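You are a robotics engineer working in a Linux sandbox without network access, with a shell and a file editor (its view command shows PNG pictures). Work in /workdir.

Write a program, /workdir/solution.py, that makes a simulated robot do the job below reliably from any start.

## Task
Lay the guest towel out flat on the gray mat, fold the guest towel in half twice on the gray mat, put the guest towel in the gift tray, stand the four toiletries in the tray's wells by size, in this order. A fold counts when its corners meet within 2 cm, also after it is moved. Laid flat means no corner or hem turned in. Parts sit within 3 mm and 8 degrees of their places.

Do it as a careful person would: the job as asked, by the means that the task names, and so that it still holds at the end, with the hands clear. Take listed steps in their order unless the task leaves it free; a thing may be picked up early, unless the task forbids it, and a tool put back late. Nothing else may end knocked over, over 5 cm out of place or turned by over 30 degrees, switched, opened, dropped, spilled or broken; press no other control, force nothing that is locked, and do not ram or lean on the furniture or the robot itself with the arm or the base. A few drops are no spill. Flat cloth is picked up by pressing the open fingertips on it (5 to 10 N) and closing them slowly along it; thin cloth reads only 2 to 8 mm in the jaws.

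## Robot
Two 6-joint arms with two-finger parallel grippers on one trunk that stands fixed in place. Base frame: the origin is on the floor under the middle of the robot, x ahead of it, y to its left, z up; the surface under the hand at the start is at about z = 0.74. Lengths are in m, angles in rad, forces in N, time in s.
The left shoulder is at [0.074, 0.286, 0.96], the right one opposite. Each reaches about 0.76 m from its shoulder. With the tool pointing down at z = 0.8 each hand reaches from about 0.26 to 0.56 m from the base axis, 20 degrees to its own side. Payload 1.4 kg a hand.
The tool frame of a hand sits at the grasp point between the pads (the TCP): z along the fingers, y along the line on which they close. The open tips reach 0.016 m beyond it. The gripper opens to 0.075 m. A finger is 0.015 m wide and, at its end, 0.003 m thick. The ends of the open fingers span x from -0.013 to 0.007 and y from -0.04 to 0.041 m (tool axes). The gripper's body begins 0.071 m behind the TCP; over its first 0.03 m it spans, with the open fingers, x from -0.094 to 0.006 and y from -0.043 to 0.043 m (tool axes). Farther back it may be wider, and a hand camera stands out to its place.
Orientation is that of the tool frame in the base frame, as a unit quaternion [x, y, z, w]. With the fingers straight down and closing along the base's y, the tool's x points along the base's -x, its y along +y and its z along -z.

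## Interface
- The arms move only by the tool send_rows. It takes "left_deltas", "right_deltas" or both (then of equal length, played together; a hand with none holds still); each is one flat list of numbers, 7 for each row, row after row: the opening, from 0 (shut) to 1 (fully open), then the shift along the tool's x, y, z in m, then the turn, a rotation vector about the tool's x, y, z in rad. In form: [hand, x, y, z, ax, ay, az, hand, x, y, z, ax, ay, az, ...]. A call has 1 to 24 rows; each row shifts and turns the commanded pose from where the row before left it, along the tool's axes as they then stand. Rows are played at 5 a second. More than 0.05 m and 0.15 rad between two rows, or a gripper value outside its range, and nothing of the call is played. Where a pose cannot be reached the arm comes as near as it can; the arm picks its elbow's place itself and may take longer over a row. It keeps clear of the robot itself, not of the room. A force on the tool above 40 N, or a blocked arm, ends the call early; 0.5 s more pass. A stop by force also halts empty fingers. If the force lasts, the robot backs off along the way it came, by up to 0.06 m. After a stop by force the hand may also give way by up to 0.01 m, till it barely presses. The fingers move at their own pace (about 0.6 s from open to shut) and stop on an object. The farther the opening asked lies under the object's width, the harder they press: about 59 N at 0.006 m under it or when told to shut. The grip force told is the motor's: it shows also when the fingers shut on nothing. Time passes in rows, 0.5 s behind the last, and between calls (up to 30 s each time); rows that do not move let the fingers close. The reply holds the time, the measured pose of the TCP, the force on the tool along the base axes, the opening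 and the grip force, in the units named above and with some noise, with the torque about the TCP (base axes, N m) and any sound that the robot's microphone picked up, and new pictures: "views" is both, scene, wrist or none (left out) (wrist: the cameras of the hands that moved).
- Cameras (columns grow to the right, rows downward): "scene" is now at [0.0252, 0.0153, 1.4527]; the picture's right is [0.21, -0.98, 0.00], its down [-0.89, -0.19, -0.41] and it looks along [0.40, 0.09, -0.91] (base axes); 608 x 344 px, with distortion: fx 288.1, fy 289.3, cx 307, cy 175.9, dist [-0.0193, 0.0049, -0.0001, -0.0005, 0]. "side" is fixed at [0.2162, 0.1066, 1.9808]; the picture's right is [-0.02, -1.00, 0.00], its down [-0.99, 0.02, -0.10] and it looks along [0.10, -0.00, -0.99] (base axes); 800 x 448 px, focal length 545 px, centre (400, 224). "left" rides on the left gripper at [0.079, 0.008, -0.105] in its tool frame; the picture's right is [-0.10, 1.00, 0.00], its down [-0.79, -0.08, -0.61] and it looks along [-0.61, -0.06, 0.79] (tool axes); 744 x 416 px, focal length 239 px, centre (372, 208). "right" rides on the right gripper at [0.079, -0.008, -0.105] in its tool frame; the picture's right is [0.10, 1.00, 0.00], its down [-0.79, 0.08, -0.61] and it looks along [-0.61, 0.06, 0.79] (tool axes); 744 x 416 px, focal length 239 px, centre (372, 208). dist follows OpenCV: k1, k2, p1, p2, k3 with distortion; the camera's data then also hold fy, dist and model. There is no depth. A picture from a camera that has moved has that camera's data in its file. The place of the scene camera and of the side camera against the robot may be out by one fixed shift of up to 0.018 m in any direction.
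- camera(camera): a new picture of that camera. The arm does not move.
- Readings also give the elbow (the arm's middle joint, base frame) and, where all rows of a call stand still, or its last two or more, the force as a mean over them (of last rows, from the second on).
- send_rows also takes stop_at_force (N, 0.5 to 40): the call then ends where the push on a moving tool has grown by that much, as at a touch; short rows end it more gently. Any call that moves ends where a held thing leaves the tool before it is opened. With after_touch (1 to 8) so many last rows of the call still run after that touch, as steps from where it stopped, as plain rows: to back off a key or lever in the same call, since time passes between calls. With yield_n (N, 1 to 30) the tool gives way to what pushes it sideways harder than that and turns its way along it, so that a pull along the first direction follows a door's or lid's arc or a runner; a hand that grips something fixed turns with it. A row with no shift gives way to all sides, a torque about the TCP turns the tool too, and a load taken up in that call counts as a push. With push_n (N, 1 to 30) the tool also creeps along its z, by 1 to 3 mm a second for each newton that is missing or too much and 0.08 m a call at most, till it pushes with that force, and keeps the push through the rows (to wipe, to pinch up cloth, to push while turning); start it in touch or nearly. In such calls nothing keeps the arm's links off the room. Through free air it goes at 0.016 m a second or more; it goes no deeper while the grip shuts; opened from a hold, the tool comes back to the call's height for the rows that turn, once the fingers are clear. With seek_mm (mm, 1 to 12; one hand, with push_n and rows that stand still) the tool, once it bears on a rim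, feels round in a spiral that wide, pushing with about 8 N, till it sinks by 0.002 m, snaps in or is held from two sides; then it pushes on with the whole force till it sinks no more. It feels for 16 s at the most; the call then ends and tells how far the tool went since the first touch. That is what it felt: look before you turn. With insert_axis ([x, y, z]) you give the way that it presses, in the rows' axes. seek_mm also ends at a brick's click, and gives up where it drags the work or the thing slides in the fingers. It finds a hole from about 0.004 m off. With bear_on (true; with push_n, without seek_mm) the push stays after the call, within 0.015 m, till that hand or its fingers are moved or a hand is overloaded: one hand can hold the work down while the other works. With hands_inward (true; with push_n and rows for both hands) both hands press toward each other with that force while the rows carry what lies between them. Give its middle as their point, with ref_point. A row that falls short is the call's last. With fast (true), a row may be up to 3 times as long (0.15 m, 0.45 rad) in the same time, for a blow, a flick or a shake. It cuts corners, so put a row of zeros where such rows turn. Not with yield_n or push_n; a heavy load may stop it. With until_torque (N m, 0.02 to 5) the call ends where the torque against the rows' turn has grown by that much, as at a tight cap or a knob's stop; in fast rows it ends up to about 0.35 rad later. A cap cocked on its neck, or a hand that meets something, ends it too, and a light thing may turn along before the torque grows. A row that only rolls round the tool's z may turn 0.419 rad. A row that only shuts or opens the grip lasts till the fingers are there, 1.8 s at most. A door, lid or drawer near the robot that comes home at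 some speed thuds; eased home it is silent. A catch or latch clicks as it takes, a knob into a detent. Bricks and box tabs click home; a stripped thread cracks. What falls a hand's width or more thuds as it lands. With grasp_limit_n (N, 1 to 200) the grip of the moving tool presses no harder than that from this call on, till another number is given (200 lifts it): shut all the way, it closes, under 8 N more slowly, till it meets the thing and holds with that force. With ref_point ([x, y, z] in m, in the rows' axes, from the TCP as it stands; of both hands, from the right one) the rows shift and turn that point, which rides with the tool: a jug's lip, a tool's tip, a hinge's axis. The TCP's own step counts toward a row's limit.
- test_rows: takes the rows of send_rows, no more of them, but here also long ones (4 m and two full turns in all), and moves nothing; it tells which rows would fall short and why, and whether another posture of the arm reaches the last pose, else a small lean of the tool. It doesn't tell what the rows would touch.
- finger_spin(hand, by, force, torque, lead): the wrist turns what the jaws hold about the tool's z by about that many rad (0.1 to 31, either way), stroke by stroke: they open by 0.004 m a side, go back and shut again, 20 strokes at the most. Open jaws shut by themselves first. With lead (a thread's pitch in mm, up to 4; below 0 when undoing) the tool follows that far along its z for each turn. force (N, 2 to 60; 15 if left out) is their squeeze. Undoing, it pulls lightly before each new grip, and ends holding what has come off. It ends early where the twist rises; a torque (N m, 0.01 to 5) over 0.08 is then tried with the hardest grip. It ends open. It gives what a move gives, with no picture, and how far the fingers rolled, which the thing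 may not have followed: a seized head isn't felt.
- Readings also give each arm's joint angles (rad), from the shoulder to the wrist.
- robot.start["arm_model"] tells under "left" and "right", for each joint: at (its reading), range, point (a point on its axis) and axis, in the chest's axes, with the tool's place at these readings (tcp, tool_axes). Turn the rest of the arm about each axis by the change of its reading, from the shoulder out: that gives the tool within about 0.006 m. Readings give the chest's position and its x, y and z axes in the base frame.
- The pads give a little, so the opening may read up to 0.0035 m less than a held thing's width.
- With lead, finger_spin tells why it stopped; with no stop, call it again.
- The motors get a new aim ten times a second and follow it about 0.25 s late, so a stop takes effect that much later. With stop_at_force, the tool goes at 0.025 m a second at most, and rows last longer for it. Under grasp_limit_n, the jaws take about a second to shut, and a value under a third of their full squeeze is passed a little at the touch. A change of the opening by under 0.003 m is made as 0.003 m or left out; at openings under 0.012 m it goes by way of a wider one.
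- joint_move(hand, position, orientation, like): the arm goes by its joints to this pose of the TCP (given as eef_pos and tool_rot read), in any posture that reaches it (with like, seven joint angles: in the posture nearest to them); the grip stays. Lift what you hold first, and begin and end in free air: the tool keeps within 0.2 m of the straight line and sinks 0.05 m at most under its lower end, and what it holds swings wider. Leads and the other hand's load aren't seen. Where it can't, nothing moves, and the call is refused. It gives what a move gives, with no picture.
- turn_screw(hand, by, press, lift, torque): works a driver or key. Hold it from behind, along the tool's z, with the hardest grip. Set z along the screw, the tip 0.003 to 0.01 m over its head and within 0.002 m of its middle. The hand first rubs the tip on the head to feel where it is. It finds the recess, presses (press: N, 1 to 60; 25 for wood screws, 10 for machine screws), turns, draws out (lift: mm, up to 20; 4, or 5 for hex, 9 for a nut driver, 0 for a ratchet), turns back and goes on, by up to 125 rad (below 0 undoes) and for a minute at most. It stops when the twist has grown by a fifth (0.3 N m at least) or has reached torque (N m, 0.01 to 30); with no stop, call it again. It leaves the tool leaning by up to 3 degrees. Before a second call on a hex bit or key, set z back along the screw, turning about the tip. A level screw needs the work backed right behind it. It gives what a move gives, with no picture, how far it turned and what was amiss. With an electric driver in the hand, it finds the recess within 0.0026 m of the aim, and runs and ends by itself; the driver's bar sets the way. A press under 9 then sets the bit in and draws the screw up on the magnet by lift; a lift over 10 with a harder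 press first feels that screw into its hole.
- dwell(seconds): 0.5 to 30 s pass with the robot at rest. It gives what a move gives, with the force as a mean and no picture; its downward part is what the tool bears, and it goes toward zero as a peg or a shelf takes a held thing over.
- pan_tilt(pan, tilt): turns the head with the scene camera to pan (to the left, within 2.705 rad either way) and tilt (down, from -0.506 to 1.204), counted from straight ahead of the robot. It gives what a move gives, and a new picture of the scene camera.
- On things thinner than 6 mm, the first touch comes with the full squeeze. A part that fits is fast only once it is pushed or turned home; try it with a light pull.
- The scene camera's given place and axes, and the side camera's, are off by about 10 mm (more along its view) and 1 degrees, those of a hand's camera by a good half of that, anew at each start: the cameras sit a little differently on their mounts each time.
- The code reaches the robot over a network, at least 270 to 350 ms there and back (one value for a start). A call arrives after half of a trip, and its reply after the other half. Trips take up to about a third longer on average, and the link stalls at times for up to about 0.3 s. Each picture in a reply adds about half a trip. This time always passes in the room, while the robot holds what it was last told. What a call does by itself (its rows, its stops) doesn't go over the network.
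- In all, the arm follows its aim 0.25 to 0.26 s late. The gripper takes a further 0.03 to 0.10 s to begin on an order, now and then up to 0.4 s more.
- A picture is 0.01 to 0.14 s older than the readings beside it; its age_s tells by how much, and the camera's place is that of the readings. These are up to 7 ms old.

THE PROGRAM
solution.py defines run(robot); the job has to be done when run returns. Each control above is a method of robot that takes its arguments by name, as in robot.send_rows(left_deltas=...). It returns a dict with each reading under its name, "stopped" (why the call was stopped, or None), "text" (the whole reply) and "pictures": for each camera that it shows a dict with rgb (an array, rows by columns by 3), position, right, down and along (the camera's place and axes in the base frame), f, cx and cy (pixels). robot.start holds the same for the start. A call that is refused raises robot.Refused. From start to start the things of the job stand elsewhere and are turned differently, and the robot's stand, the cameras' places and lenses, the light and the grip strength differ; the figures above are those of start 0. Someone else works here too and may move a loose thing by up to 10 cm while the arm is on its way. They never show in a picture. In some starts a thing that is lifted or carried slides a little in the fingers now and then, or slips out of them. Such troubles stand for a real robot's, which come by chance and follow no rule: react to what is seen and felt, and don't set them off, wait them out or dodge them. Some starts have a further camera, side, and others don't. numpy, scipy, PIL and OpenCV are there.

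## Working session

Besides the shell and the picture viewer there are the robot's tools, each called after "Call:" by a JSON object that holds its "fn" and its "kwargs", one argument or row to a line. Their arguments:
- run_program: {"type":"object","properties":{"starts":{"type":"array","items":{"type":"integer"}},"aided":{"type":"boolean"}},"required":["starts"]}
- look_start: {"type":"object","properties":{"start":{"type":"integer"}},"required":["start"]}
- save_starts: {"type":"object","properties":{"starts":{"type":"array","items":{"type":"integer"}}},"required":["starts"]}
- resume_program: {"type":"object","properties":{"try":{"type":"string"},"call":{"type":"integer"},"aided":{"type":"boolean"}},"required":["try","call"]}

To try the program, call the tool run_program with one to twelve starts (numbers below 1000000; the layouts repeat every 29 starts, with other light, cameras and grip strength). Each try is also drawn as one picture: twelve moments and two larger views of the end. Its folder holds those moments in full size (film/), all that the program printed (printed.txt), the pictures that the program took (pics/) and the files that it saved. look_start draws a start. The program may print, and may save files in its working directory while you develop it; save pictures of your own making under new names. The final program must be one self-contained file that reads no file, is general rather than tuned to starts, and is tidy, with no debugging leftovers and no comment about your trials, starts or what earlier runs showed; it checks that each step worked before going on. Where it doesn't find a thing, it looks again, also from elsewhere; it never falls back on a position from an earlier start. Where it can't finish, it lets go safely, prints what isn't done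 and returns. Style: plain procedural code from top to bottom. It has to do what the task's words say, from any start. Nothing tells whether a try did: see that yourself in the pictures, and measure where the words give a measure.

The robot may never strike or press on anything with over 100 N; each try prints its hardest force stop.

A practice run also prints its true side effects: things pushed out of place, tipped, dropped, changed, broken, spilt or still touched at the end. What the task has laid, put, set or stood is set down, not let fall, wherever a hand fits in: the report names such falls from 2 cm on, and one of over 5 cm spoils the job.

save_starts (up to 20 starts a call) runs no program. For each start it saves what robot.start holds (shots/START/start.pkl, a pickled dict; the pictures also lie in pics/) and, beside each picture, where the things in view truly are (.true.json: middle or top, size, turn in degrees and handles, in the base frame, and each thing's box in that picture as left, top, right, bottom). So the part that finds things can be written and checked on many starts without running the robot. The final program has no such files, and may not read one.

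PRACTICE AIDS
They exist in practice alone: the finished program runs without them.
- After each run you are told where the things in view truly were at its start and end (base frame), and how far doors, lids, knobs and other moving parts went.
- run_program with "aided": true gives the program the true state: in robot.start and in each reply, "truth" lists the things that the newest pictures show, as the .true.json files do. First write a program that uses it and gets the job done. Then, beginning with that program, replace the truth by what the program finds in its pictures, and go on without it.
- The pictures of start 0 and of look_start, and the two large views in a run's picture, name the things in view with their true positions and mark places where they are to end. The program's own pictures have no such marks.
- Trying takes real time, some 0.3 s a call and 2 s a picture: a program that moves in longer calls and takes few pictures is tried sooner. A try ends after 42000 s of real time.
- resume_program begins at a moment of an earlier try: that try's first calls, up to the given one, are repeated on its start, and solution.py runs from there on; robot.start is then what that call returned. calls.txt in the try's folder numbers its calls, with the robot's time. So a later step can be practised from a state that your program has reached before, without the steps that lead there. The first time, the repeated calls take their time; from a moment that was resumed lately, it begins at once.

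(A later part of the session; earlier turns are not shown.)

```bash
cd /workdir; cat tools/ops.py; cat tools/cr.py; python tools/cr.py 033 034 | cut -c1-220 | head -60
```

```text
# ops.py RUN : corner offsets (cm; along = toward the open end, across = toward the hems) after each fold / carry
import sys,re,glob,numpy as np
for d in sorted(glob.glob(f'/workdir/runs/{sys.argv[1]}_*')):
    out=[]; order=None; w=''; txt=open(d+'/log.txt').read(); new="'meet3'" in txt; way=-1 if new or "'way': -1" in txt else 1; pk=None
    for l in open(d+'/log.txt'):
        if l.startswith('  #'): continue
        if re.match(r"\[\d+\] \{",l): V=eval(l[l.index('{'):]); cfg=' '.join(str(V.get(k)) for k in sys.argv[2:])
        m=re.match(r'\[\d+\] packet \[(.*?)\]',l)
        if m: pk=float(m[1].split()[2])
        m=re.match(r'\[\d+\] (STATE .*|STRIP .*|FOLD \S+|TRAY \S+|FEEL \[.*?\]|ERROR|NOT FLAT|FLAT)',l)
        if m and new and out and len(out[-1])<200: out[-1]+=' | '+m[1].replace('STATE ','')
        m=re.match(r"\[\d+\] how (.*)",l)
        if m: w+=' '+m[1].replace(' ','')
        m=re.match(r'\[(\d+)\] closed \w+ \[.*?\] ([\d.]+)',l)
        if m: w+=' w%.1f'%(1000*float(m[2]))
        m=re.match(r'\[\d+\] slip \[.*?\] \[(.*?)\]',l)
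        if m: w+=' cant%.2f'%abs(float(m[1].split()[1]))
        if 'FLAT' in l: w=''
        if 'MISS' in l and order is not None: out.append('   MISS'+w); w=''
        m=re.match(r'\[(\d+)\] (fold1|fold2|before unfold|after \w+) TOWEL (\[\[.*?\]\]) open \S+ top (\S+)',l)
        if not m: continue
        c=np.array(eval(m[3]))*100
        if m[2]=="fold1":
            y=np.argsort(c[:,1]); R=y[:2][np.argsort(c[y[:2],2])]; L=y[2:][np.argsort(c[y[2:],2])]; order=[L[0],L[1],R[1],R[0]][::way]; c=c[order]
            al=(c[0]-c[3])[:2]; al/=np.linalg.norm(al); hd=np.arctan2(al[1],al[0]); M=np.array([al,[way*al[1],-way*al[0]]]).T
            out.append('   %3s fold1 stays(%+.1f %+.1f) moves(%+.1f %+.1f) top %.1f'%(m[1],*(c[1]-c[0])[:2]@M,*(c[2]-c[3])[:2]@M,float(m[4])*100-74.1)+w); w=''; continue
        c=c[order]; rest=open(d+'/log.txt').read().split(l)[-1]; p=re.match(r'\[\d+\] packet \[(.*?)\]',re.sub(r'  #.*\n','',rest))
        if new: hd=pk
        elif p and m[2]!='held2': hd=float(p[1].split()[2])
        al=np.array([np.cos(hd),np.sin(hd)]); o=(c-c[0])[:,:2]@np.array([al,[way*al[1],-way*al[0]]]).T; D=np.linalg.norm(o[:,None]-o,axis=-1)
        out.append('   %3s %-10s al %+.1f %+.1f %+.1f  ac %+.1f %+.1f %+.1f  z %s gap %.1f span %.1f top %.1f'%(m[1],m[2],*o[1:,0],*o[1:,1],np.round(c[:,2]-c[:,2].min(),1),o[2,0]-o[3,0],D.max(),float(m[4])*100-74.1)+w+(' <'+cfg+'>')*(m[2] in('after tray',) and len(sys.argv)>2)); w=''
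    print(d[-9:],*[o+'\n' for o in out],end='\n' if not out else '')
# cr.py RUNS : per carry into the tray: grip data and change of the layers' offsets
import sys,re,glob,numpy as np
sys.path.insert(0,'/workdir'); import solution as m
keys=[a for a in sys.argv[1:] if not a[0].isdigit()]
for d in sorted(sum([glob.glob(f'/workdir/runs/{r}_*') for r in sys.argv[1:] if r[0].isdigit()],[])):
    order=None; on=False
    for l in open(d+'/log.txt'):
        if l.startswith('  #'): continue
        g=re.match(r'\[\d+\] packet \[(.*?)\] \[(.*?)\]',l)
        if g: pk=np.array(g[1].split(),float); half=np.array(g[2].split(),float)
        if re.match(r"\[\d+\] \{",l): V=eval(l[l.index('{'):])
        g=re.match(r'\[\d+\] carry (\w+) (\S+) \[(.*?)\] \[(.*?)\] (\S+) (\S+) \[(.*?)\]',l)
        if g: on=True; s=f'{d[-4:]} {g[1][0]}{int(g[2]):+d} '+' '.join(str(V.get(k)) for k in keys); before=m.in_frame(last[:,:2],pk); z0=last[:,2]; slope=g[6]
        g=re.match(r'\[\d+\] down \w+ \[(.*?)\] \[(.*?)\] \[(.*?)\]',l)
        if g and on: e=np.array(g[1].split(),float); a=np.array(g[2].split(),float); s+=' dz%+.1f cant%.2f scoop%+.1f F%.0f'%(1000*e[2],abs(a[1]),1000*(e[2]+V.get('rise3',.0144)/2-abs(np.sin(a[1]))*(V['depth3']+.0186)/2),eval(g[3])[2])
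        g=re.match(r'\[\d+\] closed \w+ \[(.*?)\] (\S+) \[(.*?)\]',l)
        if g and on: s+=' | dz%+.1f w%.1f F%.0f'%(1000*float(g[1].split()[2]),1000*float(g[2]),eval(g[3])[2])
        g=re.match(r'\[\d+\] slip \[(.*?)\] \[(.*?)\] (\S+)',l)
        if g and on: s+=' | h%.1f c%.2f sl%s w%.1f'%(100*float(g[1].split()[2]),abs(float(g[2].split()[1])),slope,1000*float(g[3]))
        g=re.match(r'\[(\d+)\] ([\w ]+) TOWEL (\[\[.*?\]\]) open',l)
        if 'STATE askew' in l: on=False
        if not g: continue
        c=np.array(eval(g[3]))
        if g[2]=='fold1':
            y=np.argsort(c[:,1]); R=y[:2][np.argsort(c[y[:2],2])]; L=y[2:][np.argsort(c[y[2:],2])]; order=[L[0],L[1],R[1],R[0]][::-1]
        if order is None: continue
        last=c=c[order]
        if g[2]=='after tray' and on:
            o=m.in_frame(c[:,:2],pk); D=100*((o-o[0])-(before-before[0]))[1:]; on=False
            print(s,'| al %+.1f %+.1f %+.1f ac %+.1f %+.1f %+.1f'%(*D[:,0],*D[:,1]),'span %.1f'%(100*m.widest(o)))
3511 l+1  dz+0.9 cant0.21 scoop+0.9 F11 | dz+4.3 w9.0 F7 | h3.0 c0.70 sl0.75 w8.4 | al +1.3 +1.5 +1.7 ac +0.1 +1.0 +2.0 span 1.8
3573 l+1  dz+0.8 cant0.21 scoop+1.0 F13 | dz+3.2 w9.0 F7 | h3.0 c0.70 sl1.1 w8.2 | al +2.2 +2.0 +2.3 ac +0.4 +0.9 +1.7 span 2.6
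3603 l+1  dz-0.0 cant0.21 scoop+0.0 F12 | dz-0.3 w19.4 F5 | h3.4 c0.71 sl0.75 w14.1 | al +0.7 +0.3 +1.0 ac +0.8 +0.4 +1.2 span 1.0
3634 l+1  dz-0.3 cant0.20 scoop-0.1 F10 | dz+0.0 w12.4 F5 | h3.4 c0.56 sl0.45 w8.4 | al +1.7 +2.0 +2.5 ac -0.5 -0.2 +0.0 span 2.0
3634 l+1  dz-1.0 cant0.21 scoop-0.9 F13 | dz+0.3 w14.0 F7 | h3.0 c0.56 sl0.45 w10.4 | al +1.9 +2.0 +2.7 ac +0.3 +0.8 +1.6 span 2.4
3695 l+1  dz-0.5 cant0.21 scoop-0.5 F12 | dz+3.1 w8.3 F8 | h2.9 c0.76 sl0.45 w7.9 | al +2.1 +2.1 +2.3 ac +0.8 +1.4 +2.2 span 2.6
3788 l-1  dz-1.3 cant0.20 scoop-0.9 F9 | dz-2.9 w19.2 F1 | h3.1 c0.75 sl0.45 w8.1 | al +6.8 -2.3 +1.0 ac -4.8 -4.4 -3.6 span 8.5
3818 l+1  dz+0.7 cant0.21 scoop+0.6 F12 | dz+2.1 w9.7 F8 | h3.3 c0.71 sl0.75 w8.6 | al +1.4 +1.6 +2.3 ac -0.2 -0.5 -0.4 span 2.8
3849 l+1  dz-1.2 cant0.21 scoop-1.1 F13 | dz-1.9 w16.0 F6 | h3.4 c0.71 sl0.45 w9.7 | al +1.2 +1.2 +1.5 ac +0.4 +0.7 +1.9 span 2.8
3880 l+1  dz-1.3 cant0.21 scoop-1.2 F12 | dz-2.4 w17.2 F6 | h3.4 c0.61 sl0.75 w13.9 | al +0.8 +0.6 +0.5 ac +0.4 +0.2 +1.3 span 2.5
3910 l+1  dz-0.9 cant0.21 scoop-0.9 F12 | dz-1.9 w17.7 F6 | h3.3 c0.56 sl0.45 w11.7 | al +0.4 +1.1 +1.2 ac +0.6 +1.3 +1.7 span 2.4
3941 l+1  dz-2.1 cant0.21 scoop-2.2 F14 | dz-1.3 w14.4 F3 | h3.3 c0.71 sl0.75 w10.7 | al +0.5 +0.9 +1.3 ac -0.2 -0.4 +0.3 span 1.7
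3941 l+1  dz-1.7 cant0.22 scoop-1.9 F11 | dz-1.3 w13.7 F8 | h3.1 c0.65 sl0.75 w10.4 | al +2.1 +1.7 +2.0 ac +1.0 +1.5 +2.1 span 2.6
3941 l+1  dz-1.8 cant0.21 scoop-1.9 F10 | dz-2.9 w20.7 F12 | h3.3 c0.71 sl0.75 w11.5 | al +1.5 +2.3 +3.1 ac -0.0 +0.8 +1.5 span 2.4
3973 l+1  dz-0.5 cant0.20 scoop-0.2 F11 | dz-0.6 w19.5 F10 | h3.4 c0.71 sl0.75 w10.9 | al +1.5 +2.0 +2.6 ac +0.4 +0.5 +1.2 span 2.4
3973 l+1  dz-0.2 cant0.21 scoop-0.2 F12 | dz+1.2 w14.6 F5 | h3.7 c0.72 sl0.75 w10.9 | al +0.6 +1.6 +2.3 ac -0.7 -0.6 -0.2 span 1.6
4005 l+1  dz-1.4 cant0.22 scoop-1.5 F11 | dz-1.8 w16.0 F7 | h3.4 c0.67 sl1.1 w10.1 | al +1.8 +2.3 +2.8 ac -0.7 -0.3 -0.3 span 2.5
4041 l-1  dz+0.5 cant0.21 scoop+0.7 F5 | dz+1.5 w12.9 F6 | h2.9 c0.76 sl0.45 w9.1 | al +15.1 +14.8 +16.5 ac -2.0 -1.9 -1.9 span 15.1
4104 l+1  dz+1.1 cant0.21 scoop+1.0 F11 | dz+1.7 w19.3 F4 | h3.5 c0.71 sl0.75 w12.2 | al +1.5 +1.5 +2.3 ac +0.5 +0.5 +1.2 span 2.1
4138 l+1  dz+2.2 cant0.20 scoop+2.4 F10 | dz+2.0 w19.1 F6 | h3.5 c0.71 sl0.75 w14.4 | al +0.7 +0.9 +1.0 ac +0.8 +0.7 +1.3 span 1.2
```

```bash
cd /workdir; cat src/g_towel.py
```

```text
# ---------------------------------------------------------------- seeing the towel

LONG, SHORT, CLOTH_TOP = 0.376, 0.258, 0.745


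def cloth(view):
    glare = (view["rgb"][..., 2] > 245) * (view["yellow"] < -0.04)
    return ramp(np.maximum(-view["yellow"], 2.6 * view["red"] * glare), 0.12, 0.22) * (view["red"] > -0.05) * ~view["hidden"]


def outline(view, centre, size, cell, z=CLOTH_TOP):
    """The rim of the largest patch of cloth around a place, anticlockwise, and which of its points are really seen."""
    grid = plan_grid(cell, centre - size, centre + size)
    pixels = project(view, at(grid, z))
    mask = grown(grown(sample(cloth(view), pixels) > 0.5, 1), -1)
    rims = cv2.findContours(mask.astype(np.uint8), cv2.RETR_EXTERNAL, cv2.CHAIN_APPROX_NONE)[0]
    rim = max(rims, key=cv2.contourArea)[:, 0, ::-1] if rims else []
    if len(rim) * cell < 0.08:
        return None, None
    blind = sample(view["hidden"], pixels, 1.0) > 0
    blind[[0, -1]] = blind[:, [0, -1]] = True
    points, shown = grid[rim[:, 0], rim[:, 1]], ~grown(blind, 3)[rim[:, 0], rim[:, 1]]
    run = np.append(0, np.cumsum(length(np.roll(points, -1, 0) - points)))
    even = np.searchsorted(run, np.arange(0, run[-1], 0.002)) % len(points)
    points, shown = points[even], shown[even]
    return (points, shown) if area(points) > 0 else (points[::-1], shown[::-1])


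def area(rim):
    return 0.5 * (left_of(rim) * np.roll(rim, -1, 0)).sum()


def bends(rim, span):
    """Which way an anticlockwise rim runs on and back from each of its points, and the angle within."""
    onward, back = unit(np.roll(rim, -span, 0) - rim), unit(np.roll(rim, span, 0) - rim)
    return onward, back, np.arctan2((left_of(onward) * back).sum(1), (onward * back).sum(1)) % (2 * np.pi)


def tips(rim, shown):
    """The rim's pointed places: where, their angle, and which way the rim runs on from them and back."""
    span = min(16, len(rim) // 5)
    angle = bends(rim, span)[2]
    sharpest = (angle == ndimage.minimum_filter1d(angle, span, mode="wrap")) & (angle < 2.3) & shown
    found = []
    for k in np.nonzero(sharpest)[0]:
        around = np.roll(rim, span + 2 - k, 0)[:2 * span + 5]
        on, back = unit(around[-3:].mean(0) - around[span + 5:span + 8].mean(0)), unit(around[:3].mean(0) - around[span - 3:span].mean(0))
        nose = around[span - 3:span + 8]
        found.append(dict(at=nose[np.argmin(nose @ (on + back))], angle=angle[k], index=k, on=on, back=back))
    return found


def towel_outline(thick=0.004):
    """The rim of the towel, which lies so thick, and which of its points are really seen; looks from elsewhere if it has to."""
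    for view in other_views():
        rim, shown = outline(view, state["mat"][:2], 0.6, 0.002, MAT_TOP + thick)
        if rim is not None:
            floor = ground(rim.mean(0))
            return (rim, shown) if floor == MAT_TOP else outline(view, state["mat"][:2], 0.6, 0.002, floor + thick)
    raise LookupError("the towel is not to be seen")


def drift(view, rim, spot, size, z=CLOTH_TOP):
    """How far a hand camera sees the cloth around a spot shifted from this rim; None where they don't match."""
    near, shown = outline(view, spot, size + 0.03, 0.0015, z)
    near = [] if near is None else near[shown & (length(near - spot) < size)]
    if len(near) < 15:
        return None
    tree, shift = cKDTree(np.vstack([rim, (rim + np.roll(rim, 1, 0)) / 2])), np.zeros(2)
    for cell, blur in ((0.003, 0.005), (0.0005, 0.003)):
        shifts = shift + plan_grid(cell, [-6 * cell] * 2, [6.5 * cell] * 2).reshape(-1, 2)
        match = np.exp(-0.5 * (tree.query(near - shifts[:, None])[0] / blur) ** 2).mean(1)
        shift = shifts[np.argmax(match - (length(shifts) / 0.05) ** 2)]
    return shift if match.max() > 0.35 else None


def bow(rim, a, b):
    """How far the rim strays from the straight line between two of its points."""
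    first, last = (np.argmin(length(rim - p)) for p in (a, b))
    between = np.roll(rim, -first, 0)[:(last - first) % len(rim) + 1]
    return np.abs((between - a) @ left_of(unit(b - a))).max()


def corners_of(rim):
    """Where the sides of a four-sided rim meet: near left, near right, far right, far left."""
    angle = wrap(np.radians(cv2.minAreaRect(rim.astype(np.float32))[2]), np.pi / 2)
    corners = []
    for k in np.argmax(rim @ ray(angle + np.pi * np.array([0.75, 1.25, 1.75, 0.25])).T, 0):
        around = np.roll(rim, -k, 0)
        sides = [cv2.fitLine(part.astype(np.float32), cv2.DIST_L2, 0, 1e-4, 1e-4)[:, 0] for part in (around[7:35], around[-34:-6])]
        normals = np.array([left_of(side[:2]) for side in sides])
        square = abs(np.linalg.det(normals)) > 0.7
        corners.append(np.linalg.solve(normals, [n @ side[2:] for n, side in zip(normals, sides)]) if square else rim[k])
    return np.array(corners, float)


def unevenness(rim, shown, size):
    """How far the rim is from a rectangle of this size (ahead, sideways); 1 is the limit."""
    corners = corners_of(rim)
    after = np.roll(corners, -1, 0)
    sides = length(after - corners) - np.tile(size[::-1] - 0.007, 2)
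    diagonals = length(corners[:2] - corners[2:]) - length(size - 0.007)
    cut = cKDTree(rim).query(corners)[0]
    bows = [bow(rim, a, b) for a, b in zip(corners, after)]
    return np.array([np.abs(sides).max() / 0.015, np.abs(diagonals).max() / 0.018, cut.max() / 0.0088, max(bows) / 0.016, 2.0 * (~shown).any()])


def corner_near(view, guess, ahead, outward, z):
    """Where a hand camera sees the corner that points ahead and outward, near a guess; None if it doesn't."""
    rim, shown = outline(view, guess, 0.09, 0.0015, z)
    if rim is None or not shown.any():
        return None
    a, b = ((rim[shown] - guess) @ np.column_stack([ahead, outward])).T
    tip = np.argmax(a + 0.6 * b)
    hem = a[(np.abs(b - b[tip] + 0.025) < 0.017) & (np.abs(a - a[tip]) < 0.012)]
    side = b[(np.abs(a - a[tip] + 0.017) < 0.01) & (np.abs(b - b[tip]) < 0.01)]
    return guess + ahead * np.median(hem) + outward * np.median(side) if min(len(hem), len(side)) > 3 else None


def edge_near(view, guess, ahead, outward, z):
    """Like corner_near, for a corner that is hidden: by the hem that runs up to it."""
    rim, shown = outline(view, guess - outward * 0.04, 0.09, 0.0015, z)
    a, b = ((rim[shown] - guess) @ np.column_stack([ahead, outward])).T if rim is not None else np.zeros((2, 0))
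    on = (np.abs(a) < 0.035) & (np.abs(b + 0.047) < 0.035)
    if on.sum() < 12:
        return None
    a, b = a[on], b[on]
    slope = ((a - a.mean()) * (b - b.mean())).sum() / (((b - b.mean()) ** 2).sum() + 0.002)
    return guess + ahead * np.median(a - slope * b)


def packet_pose(rim, expected):
    """The middle and heading of a four-sided rim, the heading nearest to an expected one, and half its length and width."""
    angle = expected + wrap(np.radians(cv2.minAreaRect(rim.astype(np.float32))[2]) - expected, np.pi / 2)
    low, high = np.percentile(in_frame(rim, np.array([0.0, 0.0, angle])), [2, 98], axis=0)
    return np.append(from_frame((low + high) / 2, np.array([0.0, 0.0, angle])), angle), (high - low) / 2


def steps_along(light):
    """How sharply a picture changes from row to row, along the straight piece that shows it best."""
    v, u = np.meshgrid(np.arange(-14, 15), np.arange(-14, 15))
    found = []
    for slope in np.linspace(-0.6, 0.6, 11):
        across, along = u * np.cos(slope) + v * np.sin(slope), v * np.cos(slope) - u * np.sin(slope)
        odd = across * np.exp(-0.5 * (across / 1.2) ** 2 - 0.5 * (along / 6) ** 2)
        found.append(np.abs(cv2.filter2D(light, -1, (2 * odd / np.abs(odd).sum()).astype(np.float32))))
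    return np.max(found, 0)


def corner_stack(view, guess, axes, z):
    """The top layer's corner and those that stick out from under it, along two outward axes, and how smooth the top is.

    None if the picture doesn't show them."""
    cell = 0.00075
    grid = plan_grid(cell, (-0.085, -0.085), (0.04, 0.04))
    pixels = project(view, at(guess + grid @ axes, z))
    on, blind = grown(grown(sample(cloth(view), pixels) > 0.5, 2), -2), sample(view["hidden"], pixels, 1.0) > 0
    if blind[length(grid + 0.008) < 0.02].any() or on.mean() < 0.15:
        return None
    light = sample(view["light"], pixels)
    steps = steps_along(light), steps_along(light.T.copy()).T
    strength = np.maximum(*steps)
    limit = max(0.012, 3 * np.percentile(strength[on], 25))
    labels = ndimage.label(grown(on & (strength < limit), -1))[0]
    top = labels == 1 + np.bincount(labels[(grid < -0.025).all(-1)], minlength=2)[1:].argmax()
    i, j = np.unravel_index(np.argmax(np.where(top, grid.sum(-1), -1)), top.shape)
    runs = steps[0][i:, max(j - 4, 0):j + 1].mean(1), steps[1][max(i - 4, 0):i + 1, j:].mean(0)
    corner = grid[i, j] + cell * np.array([np.argmax((run > limit) & (run >= np.roll(run, -1))) for run in runs])
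    inner = (np.abs(grid - corner + 0.028) < 0.02).all(-1) & ~grown(blind, 8)
    rim = max(cv2.findContours(grown(grown(on, -1), 1).astype(np.uint8), cv2.RETR_EXTERNAL, cv2.CHAIN_APPROX_NONE)[0], key=len)
    rim = grid[rim[:, 0, 1], rim[:, 0, 0]]
    rim = rim if area(rim) > 0 else rim[::-1]
    onward, back, angle = bends(rim, 7)
    sharp = (angle == ndimage.minimum_filter1d(angle, 7, mode="wrap")) & (angle < 2.15) & ((onward + back).max(1) < 0.2)
    outer = np.vstack([rim[sharp & (rim > -0.045).all(1)], rim[np.argmax(rim.sum(1))]])
    return np.vstack([corner + [0.0012, 0.0], outer - 0.001]), top[inner].sum() / max(inner.sum(), 300)


def widest(points):
    return length(points[:, None] - points).max()


def peek_at_stack(corner, axes, z):
    """Look down on stacked corners with a hand's camera; returns what corner_stack tells, or None."""
    middle, options = corner - 0.01 * axes.sum(0), []
    for hand in [h for h in HANDS if length(middle - arm_base(h)) < 0.68]:
        for extra, eye in ((0.0, (0.02, 0.02, 0.16)), (0.5, (0.02, 0.02, 0.19)), (0.6, (-0.01, 0.03, 0.17)), (0.6, (0.03, -0.01, 0.17))):
            goal, cost = peek_pose(hand, at(middle + eye[:2] @ axes, z + eye[2]), at(middle, z))
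            options.append((cost + extra + 2 * length(middle - arm_base(hand)) + 0.3 * (hand == "right"), hand, goal))
    for cost, hand, goal in sorted(options, key=lambda option: option[0])[:4]:
        park([other for other in HANDS if other != hand])
        if cost < 12 and travel({hand: goal}, JAW, "wrist"):
            found = corner_stack(seen(hand), corner, axes, z)
            dev_stack(found, corner, axes, cost)
            if found:
                return found
    return None
```

```bash
cd /workdir; python tools/ops.py 027 | grep -E 'fold2|after|start' | cut -c1-150 | head -50
```

```text
start1392    326 fold1 stays(-1.2 +0.5) moves(-0.9 -1.0) top 2.1 w4.1 w3.0
    383 fold2      al -1.2 +1.8 -2.8  ac +0.5 -1.5 +0.4  z [0.  0.6 1.7 1.7] gap 4.6 span 5.0 top 5.0 w4.3
    442 after mat  al -0.8 +2.0 -14.6  ac +1.0 -1.7 +6.5  z [0.  0.6 1.4 0. ] gap 16.6 span 18.5 top 4.9 w5.6
start1433    238 fold1 stays(-0.8 +0.8) moves(-0.2 -0.0) top 2.5 w4.8 w4.8
    292 fold2      al -0.6 +2.6 -0.8  ac +1.0 -0.2 +0.1  z [0.  0.9 1.6 1.9] gap 3.4 span 3.4 top 5.6 w4.8
    347 after mat  al +17.6 +20.8 +18.1  ac -1.2 -1.5 -2.0  z [1.6 0.  0.  1.1] gap 2.7 span 20.8 top 4.3 w7.7
start1456
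start1482    209 fold1 stays(-0.6 +0.4) moves(+0.1 +0.0) top 2.4 w4.8 w3.0
    259 fold2      al -0.2 +1.1 -1.1  ac +0.3 -0.9 -0.8  z [0.  1.3 1.4 2.5] gap 2.2 span 2.2 top 4.0 w8.7
    288 after slide al -0.2 +1.1 -1.1  ac +0.3 -0.9 -0.7  z [0.  1.3 1.4 2.5] gap 2.2 span 2.2 top 3.9
    323 after mat  al -0.1 +1.2 -0.9  ac +0.5 -0.9 -0.5  z [0.  0.8 0.5 2.4] gap 2.2 span 2.2 top 3.5 w14.7
    381 after tray al +1.1 +2.6 +1.4  ac +0.5 -1.5 -1.3  z [0.  0.8 0.4 2.3] gap 1.2 span 3.0 top 5.0 w9.3
start1529    224 fold1 stays(+0.0 +0.3) moves(+0.5 +0.3) top 2.5 w2.6 w2.7
    272 fold2      al -0.2 +0.1 -2.6  ac +0.3 +0.6 +1.3  z [0.  0.6 1.3 2.5] gap 2.6 span 2.9 top 4.9 w4.8
    330 after mat  al +1.1 +1.6 -0.9  ac +0.1 +2.0 +4.3  z [0.  0.3 0.1 0.4] gap 2.5 span 4.7 top 4.2 w8.8
    384 after tray al +0.8 +0.8 -1.4  ac +0.6 +2.9 +5.3  z [0.3 0.  0.  0.5] gap 2.2 span 5.5 top 5.8 w8.7
    438 after tray al +1.0 +2.0 -0.4  ac +0.6 +3.4 +6.0  z [0.4 0.  0.  0.4] gap 2.4 span 6.0 top 5.6 w8.3
    495 after mat  al +4.7 +4.1 +2.2  ac -4.3 -2.0 +0.2  z [0.1 0.  0.  1.1] gap 1.9 span 6.4 top 3.4 w8.7
    547 after mat  al +3.6 +3.3 +1.1  ac -3.2 -0.4 +1.4  z [0.1 0.  0.  1.3] gap 2.1 span 5.3 top 3.2 w9.2
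start1559    171 fold1 stays(-0.3 -0.1) moves(-0.3 -0.0) top 2.3 w3.8 w6.0
    215 fold2      al -0.4 +0.3 -3.0  ac +0.2 -0.6 +0.8  z [0.  0.9 1.1 2.4] gap 3.4 span 3.6 top 5.7 w4.8
    269 after mat  al -0.4 +0.9 -2.5  ac -0.4 -1.5 +0.8  z [0.  1.  0.9 2.3] gap 3.4 span 4.1 top 5.3 w12.5
    327 after tray al +0.8 +1.1 -1.3  ac -2.1 -4.1 -1.6  z [0.  0.9 1.1 2.7] gap 2.4 span 4.2 top 5.7 w9.6
start1581    256 fold1 stays(-0.4 -1.1) moves(-0.7 -1.6) top 2.2 w6.6 w6.6
    313 fold2      al -0.7 +2.1 -1.6  ac -0.7 -3.1 -0.9  z [0.  0.8 1.1 2.7] gap 3.7 span 4.3 top 5.1 w6.6
start1596    236 fold1 stays(-0.8 +0.9) moves(-0.3 +1.1) top 2.3 w4.8 w3.5
    290 fold2      al -0.6 +3.3 -0.2  ac +1.1 -0.4 -0.1  z [0.  0.6 0.2 2.2] gap 3.4 span 4.1 top 5.5 w6.4
    322 after slide al -0.5 +3.3 -0.1  ac +1.0 -0.3 +0.0  z [0.  0.5 0.2 2.3] gap 3.4 span 4.0 top 5.0
    364 after mat  al -0.4 -0.8 -2.9  ac +1.0 -0.3 +0.7  z [0.  0.8 1.2 3. ] gap 2.1 span 3.0 top 3.9 w6.4
    417 after tray al +2.8 +3.6 +0.7  ac +1.3 +0.0 +1.9  z [0.  1.3 0.6 3.8] gap 2.9 span 3.6 top 5.8 w14.7
start1633    316 fold1 stays(-0.4 -0.6) moves(-0.0 -1.3) top 2.2 w7.0 w4.7
    372 fold2      al -0.4 +0.9 -1.3  ac -0.6 -2.4 -0.7  z [0.  1.3 1.4 2.1] gap 2.2 span 2.8 top 4.1 w8.6
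    431 after mat  al +0.3 +2.1 +0.1  ac -0.7 -3.5 -1.2  z [0.  1.1 0.6 2. ] gap 2.0 span 4.1 top 3.4 w8.6
    483 after tray al +0.9 +2.3 +0.7  ac -0.4 -3.0 -0.4  z [0.  1.  0.7 2.1] gap 1.6 span 3.8 top 5.5 w8.6
    536 after tray al +1.1 +2.6 +0.8  ac -0.4 -3.1 -0.6  z [0.  1.  0.1 1.8] gap 1.7 span 4.0 top 5.4 w9.7
start1663    223 fold1 stays(-0.7 +0.8) moves(-0.5 -0.5) top 2.2 w4.2 w2.6
    275 fold2      al -0.7 +1.9 -2.1  ac +0.9 -0.0 +0.5  z [0.  1.1 1.7 2.2] gap 4.0 span 4.1 top 5.0 w5.9
    331 after mat  al -1.1 +0.8 -2.5  ac +1.4 +1.5 +2.7  z [0.  0.5 1.2 1.5] gap 3.3 span 3.7 top 4.6 w7.5
    389 after tray al +0.3 +1.9 +0.1  ac +1.2 +0.2 +2.1  z [0.  0.7 0.  1.7] gap 1.8 span 2.6 top 5.4 w9.9
    444 after tray al +0.8 +2.0 +2.9  ac +1.2 +0.5 +1.6  z [0.  0.7 0.  2. ] gap -0.9 span 3.3 top 4.8 w9.7
    500 after mat  al +3.8 +6.8 +5.6  ac -4.8 -1.6 -1.1  z [0.  0.  0.  0.5] gap 1.2 span 7.0 top 3.2 w8.1
    558 after mat  al +4.1 +1.0 +2.6  ac -3.3 -3.2 -2.4  z [0. 0. 1. 4.] gap -1.6 span 5.3 top 4.5 w8.4
start1695    222 fold1 stays(-0.5 +0.1) moves(+0.2 +0.2) top 2.5 w3.5 w3.0
    274 fold2      al -0.4 +3.0 -0.8  ac +0.3 -0.6 -2.2  z [0.  0.8 1.9 1.9] gap 3.8 span 4.1 top 5.1 w7.6
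    332 after mat  al +4.4 +6.5 +1.8  ac -4.8 -5.7 -6.0  z [0.  0.  0.2 2.1] gap 4.7 span 8.6 top 4.8 w6.9
start1728    325 fold1 stays(-0.8 -0.2) moves(-0.4 -0.6) top 2.4 w3.1 w3.6
    379 fold2      al -0.8 +2.8 -2.0  ac -0.1 -1.6 -0.3  z [0.  0.6 1.2 3.3] gap 4.9 span 5.1 top 6.1 w7.3
    415 after slide al -0.7 +2.9 -1.9  ac -0.2 -1.8 -0.3  z [0.  0.6 0.7 3.3] gap 4.8 span 5.0 top 5.5
    454 after mat  al +12.5 +15.4 +12.3  ac -4.1 -5.9 -3.7  z [0.5 0.  0.  1.7] gap 3.1 span 16.5 top 3.7 w7.8
```

```bash
cd /workdir; for r in 033 034; do python tools/ops.py $r | grep -E 'fold1|fold2|after tray' | cut -c1-78 ; done | sed -e 's/^ *//' -e 's/start//' | head -100
```

```text
3481    235 fold1 stays(-0.0 -0.5) moves(+1.6 +0.4) top 2.2 w3.6 w3.6
249 fold1 stays(-0.1 -0.5) moves(+1.4 +0.3) top 2.2 | STRIP 0.1196 0.0039 
3511    204 fold1 stays(-0.6 +0.7) moves(+0.8 +0.5) top 2.2 w2.9 w4.8
218 fold1 stays(-0.6 +0.6) moves(+0.8 +0.3) top 2.2 | STRIP 0.1251 0.0039 
272 fold2      al -0.5 +0.3 -2.1  ac +0.5 -0.7 -1.4  z [0.  0.6 1.4 3.2] g
359 after tray al +0.9 +1.8 +0.4  ac +0.7 +0.3 +0.7  z [0.  0.5 1.4 1.9] g
575 fold1 stays(-0.6 +1.4) moves(+1.2 +1.5) top 2.1 w2.9 w2.9
589 fold1 stays(-0.5 +1.5) moves(+1.1 +1.5) top 2.2 | STRIP 0.1309 0.0043 
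3542    420 fold1 stays(-0.3 -0.4) moves(+2.1 -0.2) top 2.3 w4.3 w4.3
434 fold1 stays(-0.3 -0.4) moves(+1.8 -0.2) top 2.2 | STRIP 0.1242 0.0031 
808 fold1 stays(-0.7 +0.6) moves(+2.0 +0.7) top 2.6 w2.9 w2.9
822 fold1 stays(-0.6 +0.7) moves(+2.0 +0.8) top 2.5 | STRIP 0.1267 0.0106 
3573    208 fold1 stays(+0.1 -0.3) moves(+1.2 +1.3) top 2.2 w3.8 w4.8
223 fold1 stays(+0.1 -0.3) moves(+1.1 +1.1) top 2.2 | STRIP 0.1238 0.0048 
437 fold1 stays(-0.9 +0.2) moves(+0.8 +0.0) top 2.7 w3.6 w4.8
452 fold1 stays(-0.8 +0.3) moves(+0.6 -0.1) top 2.7 | STRIP 0.1235 0.0078 
506 fold2      al -0.8 +0.4 -1.2  ac +0.3 -0.1 -0.0  z [0.  1.1 1.6 2.5] g
566 after tray al +1.4 +2.4 +1.1  ac +0.7 +0.8 +1.7  z [0.  0.6 1.2 1.9] g
3603    284 fold1 stays(-0.1 -0.4) moves(+0.7 +0.3) top 2.1 w5.1 w4.8
301 fold1 stays(-0.1 -0.4) moves(+0.6 +0.2) top 2.1 | STRIP 0.1274 0.004 |
351 fold2      al -0.0 +0.6 -0.4  ac -0.4 -0.2 -0.4  z [0.  0.6 1.1 2.1] g
411 after tray al +0.7 +0.9 +0.6  ac +0.4 +0.2 +0.8  z [0.  0.6 1.3 3.3] g
866 fold1 stays(-0.2 +0.2) moves(-1.2 -1.5) top 2.1 w3.8 w3.2
880 fold1 stays(-0.2 +0.2) moves(-1.1 -1.5) top 2.1 | STRIP 0.1266 0.0044 
3634    209 fold1 stays(-0.9 +1.1) moves(+1.3 -0.1) top 2.2 w3.6 w4.0
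226 fold1 stays(-0.9 +1.2) moves(+1.2 -0.1) top 2.3 | STRIP 0.1243 0.0161 
276 fold2      al -0.8 +0.0 -0.7  ac +1.2 +0.4 +0.8  z [0.  0.5 0.9 1.7] g
338 after tray al +0.9 +2.0 +1.7  ac +0.7 +0.2 +0.8  z [0.  0.3 0.2 1.6] g
665 fold1 stays(-0.7 +0.2) moves(+0.8 -0.2) top 2.2 w7.2 w4.4
683 fold1 stays(-0.7 +0.1) moves(+0.7 -0.2) top 2.2 | STRIP 0.124 0.0067 |
732 fold2      al -0.8 +0.4 -1.4  ac +0.2 -0.2 -0.1  z [0.  0.6 1.7 3.2] g
795 after tray al +1.1 +2.3 +1.3  ac +0.5 +0.5 +1.6  z [0.  0.  2.1 2.4] g
3665    254 fold1 stays(-0.4 -0.2) moves(+1.7 +0.9) top 2.2 w2.4 w3.4
268 fold1 stays(-0.3 -0.3) moves(+1.6 +0.8) top 2.1 | STRIP 0.1271 0.0023 
3695    184 fold1 stays(-0.2 -0.5) moves(+1.0 -0.7) top 2.2 w3.4 w4.9 | S
233 fold2      al -0.2 +0.5 -1.5  ac -0.5 -0.9 -0.7  z [0.  0.6 1.7 2.9] g
292 after tray al +1.9 +2.6 +0.8  ac +0.3 +0.5 +1.5  z [0.  0.1 1.  1.6] g
819 fold1 stays(-0.9 -0.1) moves(+1.3 +0.5) top 2.6 w4.2 w4.4
832 fold1 stays(-0.9 -0.1) moves(+1.2 +0.5) top 2.6 | STRIP 0.1267 0.0067 
881 fold2      al -0.6 -0.2 -1.0  ac +0.1 -0.3 -0.7  z [0.  1.  1.4 2.7] g
3726    208 fold1 stays(-0.6 +0.3) moves(+0.8 +0.0) top 2.3 w3.5 w5.5
222 fold1 stays(-0.7 +0.4) moves(+0.8 -0.1) top 2.4 | STRIP 0.1215 0.0078 
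272 fold2      al -0.5 +0.2 -1.0  ac +0.3 -1.8 -1.2  z [0.  0.8 1.1 2.8] g
3757    210 fold1 stays(-0.3 +0.3) moves(+1.3 +0.7) top 2.2 w5.0 w4.8
225 fold1 stays(-0.4 +0.3) moves(+1.3 +0.7) top 2.2 | STRIP 0.1232 0.0039 
846 fold1 stays(-0.8 +0.7) moves(+0.7 +0.5) top 2.6 w4.6 w4.8
862 fold1 stays(-0.8 +0.8) moves(+0.6 +0.4) top 2.7 | STRIP 0.1233 0.0113 
3788    214 fold1 stays(-1.4 +0.9) moves(+1.1 +0.6) top 2.8 w4.8 w5.2
228 fold1 stays(-1.4 +1.0) moves(+1.0 +0.5) top 2.8 | STRIP 0.1326 0.0178 
525 fold1 stays(-0.3 -0.2) moves(+0.7 -0.2) top 2.4 w4.4 w7.0
539 fold1 stays(-0.3 -0.3) moves(+0.6 -0.3) top 2.2 | STRIP 0.1258 0.0029 
593 fold2      al -0.3 +0.7 -0.3  ac -0.2 -1.7 -1.5  z [0.  0.6 1.2 2.4] g
673 after tray al +6.7 -1.6 +0.8  ac -5.2 -6.3 -5.4  z [0.8 1.5 0.  2.6] g
3818    264 fold1 stays(-0.7 +0.1) moves(+0.9 -0.2) top 2.2 w4.3 w6.2
279 fold1 stays(-0.7 +0.0) moves(+0.8 -0.2) top 2.1 | STRIP 0.1302 0.0058 
330 fold2      al -0.6 +0.8 -0.6  ac -0.0 -1.0 -0.8  z [0.  0.6 0.8 2. ] g
390 after tray al +0.8 +2.4 +1.7  ac -0.2 -1.5 -1.2  z [0.  0.5 0.3 2. ] g
802 fold1 stays(-0.4 -0.2) moves(+1.6 +0.7) top 2.9 w2.7 w5.1
816 fold1 stays(-0.4 -0.3) moves(+1.2 +0.5) top 2.6 | STRIP 0.1228 0.0012 
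865 fold2      al -0.2 +0.4 -1.1  ac +0.0 -0.8 -1.6  z [0.  1.4 1.3 3.4] g
3849    220 fold1 stays(-0.9 +0.1) moves(+1.0 -0.1) top 2.3 w2.9 w3.6
233 fold1 stays(-1.0 +0.2) moves(+1.0 -0.2) top 2.3 | STRIP 0.1235 0.0085 
281 fold2      al -0.8 +0.6 -0.5  ac -0.1 -1.6 -1.1  z [0.  1.6 0.9 2.1] g
313 fold2      al -0.3 +1.4 -0.1  ac -0.1 -1.8 -1.1  z [0.  1.3 0.9 1.9] g
366 after tray al +0.9 +2.6 +1.4  ac +0.3 -1.1 +0.8  z [0.  0.6 0.1 1.7] g
625 fold1 stays(-1.5 +0.7) moves(+0.5 +0.4) top 2.3 w3.5 w2.8
639 fold1 stays(-1.5 +0.7) moves(+0.4 +0.3) top 2.3 | STRIP 0.1296 0.0169 
3880    394 fold1 stays(-1.0 -0.3) moves(+0.4 -0.1) top 2.6 w4.6 w4.3
409 fold1 stays(-1.0 -0.2) moves(+0.2 -0.2) top 2.4 | STRIP 0.1298 0.0095 
458 fold2      al -1.0 +0.1 -1.6  ac -0.1 -0.9 -0.3  z [0.  0.8 1.4 2.4] g
512 after tray al -0.2 +0.7 -1.1  ac +0.3 -0.7 +1.0  z [0.  2.5 3.3 3.5] g
944 fold1 stays(-1.0 +1.1) moves(+0.1 -0.8) top 2.5 w3.0 w5.0
959 fold1 stays(-1.0 +1.1) moves(-0.2 -0.9) top 2.5 | STRIP 0.1262 0.0159 
1008 fold2      al -0.9 +0.8 -1.8  ac +1.2 +1.1 +2.5  z [0.  0.2 1.5 1.1] 
3910    215 fold1 stays(-0.3 -0.2) moves(+1.0 -0.6) top 2.3 w2.5 w3.6 | S
266 fold2      al -0.3 +0.3 -2.0  ac +0.0 -0.2 -0.1  z [0.  0.6 1.5 3.3] g
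288 fold1 stays(+nan +nan) moves(+nan +nan) top 7.0 | askew | FLAT | halve
684 fold1 stays(-0.6 +1.3) moves(+0.7 -0.0) top 2.9 w2.6 w4.3
698 fold1 stays(-0.7 +1.2) moves(+0.4 -0.1) top 2.8 | STRIP 0.1243 0.0155 
750 fold2      al -0.6 +0.8 -1.2  ac +1.2 -0.5 +0.0  z [0.  0.4 1.7 2.5] g
780 fold2      al -0.2 +1.1 -0.8  ac +0.8 -0.5 +0.1  z [0.  0.5 1.7 2.3] g
833 after tray al +0.2 +2.3 +0.4  ac +1.4 +0.8 +1.8  z [0.  0.6 2.3 2.7] g
1211 fold1 stays(-0.9 +1.1) moves(+1.3 +1.0) top 2.2 w4.6 w4.6
1225 fold1 stays(-0.9 +1.0) moves(+1.2 +1.0) top 2.2 | STRIP 0.1362 0.0144
3941    166 fold1 stays(-1.0 +0.5) moves(+0.8 -0.6) top 2.2 w5.2 w6.3
180 fold1 stays(-1.1 +0.5) moves(+0.8 -0.7) top 2.2 | STRIP 0.119 0.0136 |
226 fold2      al -1.0 +0.3 -1.2  ac +0.6 +0.5 +0.7  z [0.  0.6 1.1 2.1] g
279 after tray al -0.5 +1.2 +0.1  ac +0.3 +0.1 +1.0  z [0.  0.6 0.4 1.8] g
669 fold1 stays(-0.9 +0.5) moves(+0.0 -1.1) top 2.8 w4.4 w4.4
683 fold1 stays(-0.8 +0.5) moves(-0.1 -1.1) top 2.8 | STRIP 0.1183 0.0119 
732 fold2      al -0.9 +0.5 -1.8  ac +0.5 -1.0 -0.1  z [0.  0.3 1.4 2.2] g
786 after tray al +1.2 +2.3 +0.2  ac +1.5 +0.4 +2.0  z [0.  0.8 2.3 2.2] g
1099 fold1 stays(-1.1 +0.6) moves(+1.4 +0.6) top 3.5 w4.4 w2.6
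1113 fold1 stays(-1.1 +0.6) moves(+1.1 +0.4) top 3.2 | STRIP 0.1251 0.0124
1163 fold2      al -0.8 +0.1 -1.3  ac +0.5 -0.4 -1.0  z [0.  0.8 1.2 2.8] 
1216 after tray al +0.7 +2.4 +1.8  ac +0.4 +0.3 +0.5  z [0.  0.5 0.4 1.9] 
3972    222 fold1 stays(-1.8 +0.9) moves(+1.1 -1.0) top 3.0 w3.8 w4.1
236 fold1 stays(-1.7 +1.0) moves(+0.9 -0.3) top 2.8 | STRIP 0.1194 inf | a
586 fold1 stays(-0.7 +1.2) moves(+0.2 -0.4) top 2.6 w2.4 w4.9 | STRIP 0.12
637 fold2      al -0.6 -0.3 -2.2  ac +1.1 +0.2 +1.3  z [0.  0.5 2.1 2.7] g/workdir/tools/ops.py:25: RuntimeWarning: invalid value encountered in divide
  al=(c[0]-c[3])[:2]; al/=np.linalg.norm(al); hd=np.arctan2(al[1],al[0]); M=np.array([al,[way*al[1],-way*al[0]]]).T
```

```bash
cd /workdir; grep -n "depth3\|depth4\|nip" src/x1[2-9].py | cut -c1-260 | head -30; python tools/ops.py 030 | grep -E 'fold2|after (mat|tray)|start' | cut -c1-150 | head -60
```

```text
src/x17.py:5:       inset3=0.035,depth3=0.05,cant3=0.75,force3=6.5,drag3=0.01,squeeze3=12,widen3=0.02,meet3=0.0)
src/x17.py:23:    if stage==3: k+=2*(k-v); V.update(depth3=(0.05,0.06)[k%2],force3=(6.5,12)[k//2%2],inset3=(0.03,0.045)[k//4%2],squeeze3=(12,200)[(k+k//2+k//4)%2])
src/x19.py:5:       inset3=0.045,depth3=0.05,cant3=0.75,force3=6.5,drag3=0.01,squeeze3=12,widen3=0.02,meet3=0.0,aside3=-0.011,yaw3=0.05)
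start2440    577 fold1 stays(-0.1 +1.6) moves(+0.4 -0.0) top 2.7 w5.0 w4.3
    627 fold2      al -0.1 +0.8 -0.8  ac +1.6 +1.4 +1.6  z [0.  0.8 1.6 2.4] gap 1.6 span 1.7 top 4.5 w15.5 cant0.60
start2471    463 fold1 stays(+0.1 +0.5) moves(+0.4 +2.5) top 2.3 w4.2 w3.1
    512 fold2      al -0.0 +3.7 +0.7  ac +0.5 +0.8 -1.2  z [0.  0.5 1.4 3.4] gap 3.0 span 3.7 top 5.1 w13.6 cant0.40
start2514    204 fold1 stays(-0.4 +1.1) moves(+0.3 -0.1) top 2.2 w3.5 w4.7
    254 fold2      al -0.3 +0.1 -1.6  ac +1.0 +1.3 +1.6  z [0.  0.9 1.9 2.2] gap 1.7 span 2.3 top 4.3 w13.3 cant0.60
    608 fold2      al +0.7 +0.6 -0.7  ac -0.6 +0.9 -0.6  z [0.  0.9 1.2 1.9] gap 1.2 span 1.9 top 4.9 w12.5 cant0.80
    676 after mat  al -0.9 +0.8 +0.4  ac -4.8 -4.3 -3.1  z [0.  0.  0.2 1.7] gap 0.4 span 4.8 top 4.9 (0.0,0.02,0.06,0.065,0.025,0.45,15) w23.8
    729 after mat  al -0.7 +0.8 +0.9  ac -4.6 -4.4 -2.8  z [0.  0.  0.1 1.7] gap -0.1 span 4.6 top 4.8 (0.3,0.025,0.028,0.06,0.008,0.45,15) w19.1
    784 after tray al -2.3 -1.1 +2.6  ac -7.8 -7.8 -7.5  z [1.7 0.  0.  0. ] gap -3.7 span 8.1 top 8.5 (0.0,0.03,0.035,0.06,0.025,0.2,200) w13.7
start2546    533 fold1 stays(+0.9 -1.0) moves(+1.7 +0.4) top 2.6 w5.1 w8.5
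    583 fold2      al +0.9 +0.5 -0.4  ac -0.8 +0.4 -0.0  z [0.  1.3 1.3 2.7] gap 0.9 span 1.5 top 4.0 w11.9 cant0.70
    652 after mat  al +1.2 +4.4 +5.9  ac -0.4 -4.5 -6.2  z [0.  0.9 0.  3.1] gap -1.5 span 8.6 top 3.7 (0.3,0.025,0.028,0.06,0.008,0.45,15) w12.6
    902 fold2      al +0.4 +0.3 -1.5  ac -0.8 -0.0 +0.4  z [0.  1.1 1.5 2.9] gap 1.8 span 2.2 top 4.1 w16.7 cant0.90
    973 after mat  al +3.6 +13.9 +16.7  ac -2.5 -2.0 -3.3  z [1.3 0.  0.  0. ] gap -2.8 span 17.0 top 5.3 (0.0,0.03,0.035,0.06,0.025,0.2,200) w8.5
start2578    288 fold1 stays(+1.0 -0.9) moves(+1.1 +0.1) top 2.2 w5.1 w3.4
    338 fold2      al +0.7 +1.2 -0.2  ac -0.7 -0.3 -0.7  z [0.  0.5 0.9 2.4] gap 1.4 span 1.5 top 4.6 w16.0 cant0.65
    890 fold2      al -0.1 +4.3 +2.1  ac -0.1 -0.8 +0.9  z [0.  0.6 0.1 1.7] gap 2.2 span 4.5 top 3.5 w14.3 cant0.85
    954 after mat  al -0.1 +4.5 +2.7  ac +0.2 -0.2 +1.3  z [0.  1.  0.  0.5] gap 1.8 span 4.6 top 3.6 (0.0,0.03,0.035,0.06,0.025,0.2,200) w12.2
    1007 after mat  al -0.5 +5.2 +3.7  ac +0.2 +1.6 +3.2  z [0.  1.4 0.  0.4] gap 1.5 span 5.9 top 3.6 (0.6,0.016,0.016,0.06,0.012,0.45,200) w7.1
start2608    214 fold1 stays(+0.7 -0.4) moves(+0.8 +0.9) top 2.2 w4.1 w4.3
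    263 fold2      al +0.6 +0.8 -0.4  ac -0.4 +0.6 -0.2  z [0.  0.7 1.  2.2] gap 1.2 span 1.5 top 3.9 w13.7 cant0.80
    336 after mat  al +4.5 +5.6 +4.0  ac +3.1 +6.5 +5.1  z [0.  0.  0.1 0.6] gap 1.6 span 8.6 top 4.1 (0.6,0.016,0.016,0.06,0.012,0.45,200) w7.6
    632 fold2      al -0.1 +0.4 -0.9  ac -0.1 +0.1 +0.6  z [0.  0.6 2.4 2.4] gap 1.3 span 1.4 top 3.9 w13.9 cant0.80
    721 after mat  al +0.0 +0.8 -1.1  ac -0.1 -0.4 +0.2  z [0.  0.6 1.8 1.9] gap 1.9 span 2.0 top 3.8 w23.0
    774 after mat  al +3.2 +3.9 +2.5  ac +0.6 +0.5 +1.0  z [0.  0.  0.8 2. ] gap 1.4 span 3.9 top 4.2 (0.0,0.022,0.035,0.065,0.025,0.45,15) w23.0
    827 after tray al +3.2 +3.9 +2.8  ac +0.2 +0.0 +1.0  z [0.  0.  0.6 2.5] gap 1.1 span 3.9 top 6.4 (0.6,0.022,0.022,0.07,0.025,0.45,15) w24.7
    885 after mat  al +0.8 +1.3 -0.5  ac +0.9 +0.2 +1.3  z [0.  0.5 0.9 1.6] gap 1.9 span 2.1 top 4.0 (0.0,0.02,0.06,0.065,0.025,0.45,15) w24.5
start2611    241 fold1 stays(+0.0 +0.1) moves(+0.5 -0.5) top 2.3 w5.0 w4.6
    306 fold2      al -0.2 +0.2 -1.3  ac +0.1 +1.1 +0.2  z [0.  0.6 0.6 3. ] gap 1.5 span 1.7 top 4.2 w14.9 cant0.76
    643 fold2      al -0.3 +1.4 -0.6  ac -0.3 -1.0 +0.8  z [0.  0.6 1.1 1.8] gap 2.0 span 2.7 top 4.2 w6.6 cant0.45
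    729 after mat  al -0.6 +0.4 +3.4  ac -0.6 -3.8 -2.0  z [0.1 0.6 1.  0. ] gap -3.0 span 4.2 top 4.4 w17.5
    779 after mat  al +1.7 +1.1 +6.0  ac -3.9 -7.6 -4.9  z [0.3 0.4 0.7 0. ] gap -4.9 span 7.8 top 4.9 (0.0,0.022,0.035,0.065,0.025,0.45,15) w20.5
    1050 fold2      al -0.2 +0.4 -1.2  ac +1.6 +2.1 +2.0  z [0.  0.3 1.2 1.5] gap 1.5 span 2.3 top 4.0 w12.5 cant0.75
start2651    373 fold1 stays(+0.3 -0.4) moves(+0.7 -0.2) top 2.8 w4.4 w3.3
    436 fold2      al +0.3 +1.3 -0.8  ac -0.4 +0.0 +0.3  z [0.  0.5 1.6 1.7] gap 2.1 span 2.1 top 4.3 w12.9 cant0.71
    506 after mat  al +2.2 +3.4 +2.7  ac -0.1 +0.4 +0.8  z [0.  0.  0.  1.9] gap 0.7 span 3.4 top 5.0 (0.0,0.022,0.035,0.065,0.025,0.45,15) w26.3
    557 after mat  al +0.6 +1.4 +0.5  ac -0.7 -0.4 -0.6  z [0.  0.5 1.  1.6] gap 0.9 span 1.4 top 4.1 (0.6,0.022,0.022,0.07,0.025,0.45,15) w22.6
    612 after tray al +5.3 +7.5 +7.3  ac +9.8 +10.5 +10.1  z [0.  0.  0.2 2.5] gap 0.1 span 12.9 top 6.2 (0.0,0.02,0.06,0.065,0.025,0.45,15) w25.5
start2681    203 fold1 stays(+0.4 -0.2) moves(+0.4 +0.2) top 2.3 w5.9 w2.8
    267 fold2      al +0.2 +1.1 -0.6  ac -0.1 +0.4 +0.4  z [0.  0.6 1.3 1.8] gap 1.7 span 1.7 top 4.1 w11.5 cant0.80
    707 fold2      al +0.4 +0.5 +0.5  ac -0.8 +1.7 +0.7  z [0.  1.2 2.8 3.4] gap -0.0 span 2.6 top 3.6 w13.3 cant0.56
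    776 after mat  al +1.7 +14.0 +11.0  ac +0.4 -17.0 +2.0  z [0.  0.8 0.1 0.9] gap 3.1 span 22.0 top 4.9 (0.6,0.022,0.022,0.07,0.025,0.45,15) w9.8
start2719    258 fold1 stays(+0.2 +0.4) moves(+1.3 +1.7) top 2.3 w2.7 w3.5
    325 fold2      al +0.3 +0.6 -1.0  ac +0.4 +0.6 -1.1  z [0.  0.8 1.3 2.2] gap 1.6 span 2.3 top 5.8 w15.6 cant0.80
start2750    280 fold1 stays(+0.7 +1.0) moves(+0.8 +3.0) top 2.6 w4.8 w3.6
    346 fold2      al +0.5 +1.2 -0.4  ac +1.1 +1.5 -1.5  z [0.  0.5 1.1 2.1] gap 1.6 span 3.4 top 4.8 w12.4 cant0.80
start2764    256 fold1 stays(+0.5 -1.0) moves(+0.9 +0.2) top 2.2 w4.9 w5.7
    328 fold2      al +0.5 +0.8 -1.9  ac -0.9 -1.1 -1.5  z [0.  0.7 1.2 1.9] gap 2.7 span 2.8 top 5.2 w10.1 cant0.75
    787 fold2      al -0.4 +0.2 -4.0  ac +0.2 -0.4 +0.7  z [0.  0.5 1.1 1.6] gap 4.1 span 4.3 top 5.0 w14.8 cant0.35
    856 after mat  al +0.1 +0.3 +4.5  ac -1.5 -5.7 -1.7  z [0. 0. 0. 0.] gap -4.2 span 5.8 top 6.1 (0.0,0.03,0.035,0.06,0.025,0.2,200) w14.0
```

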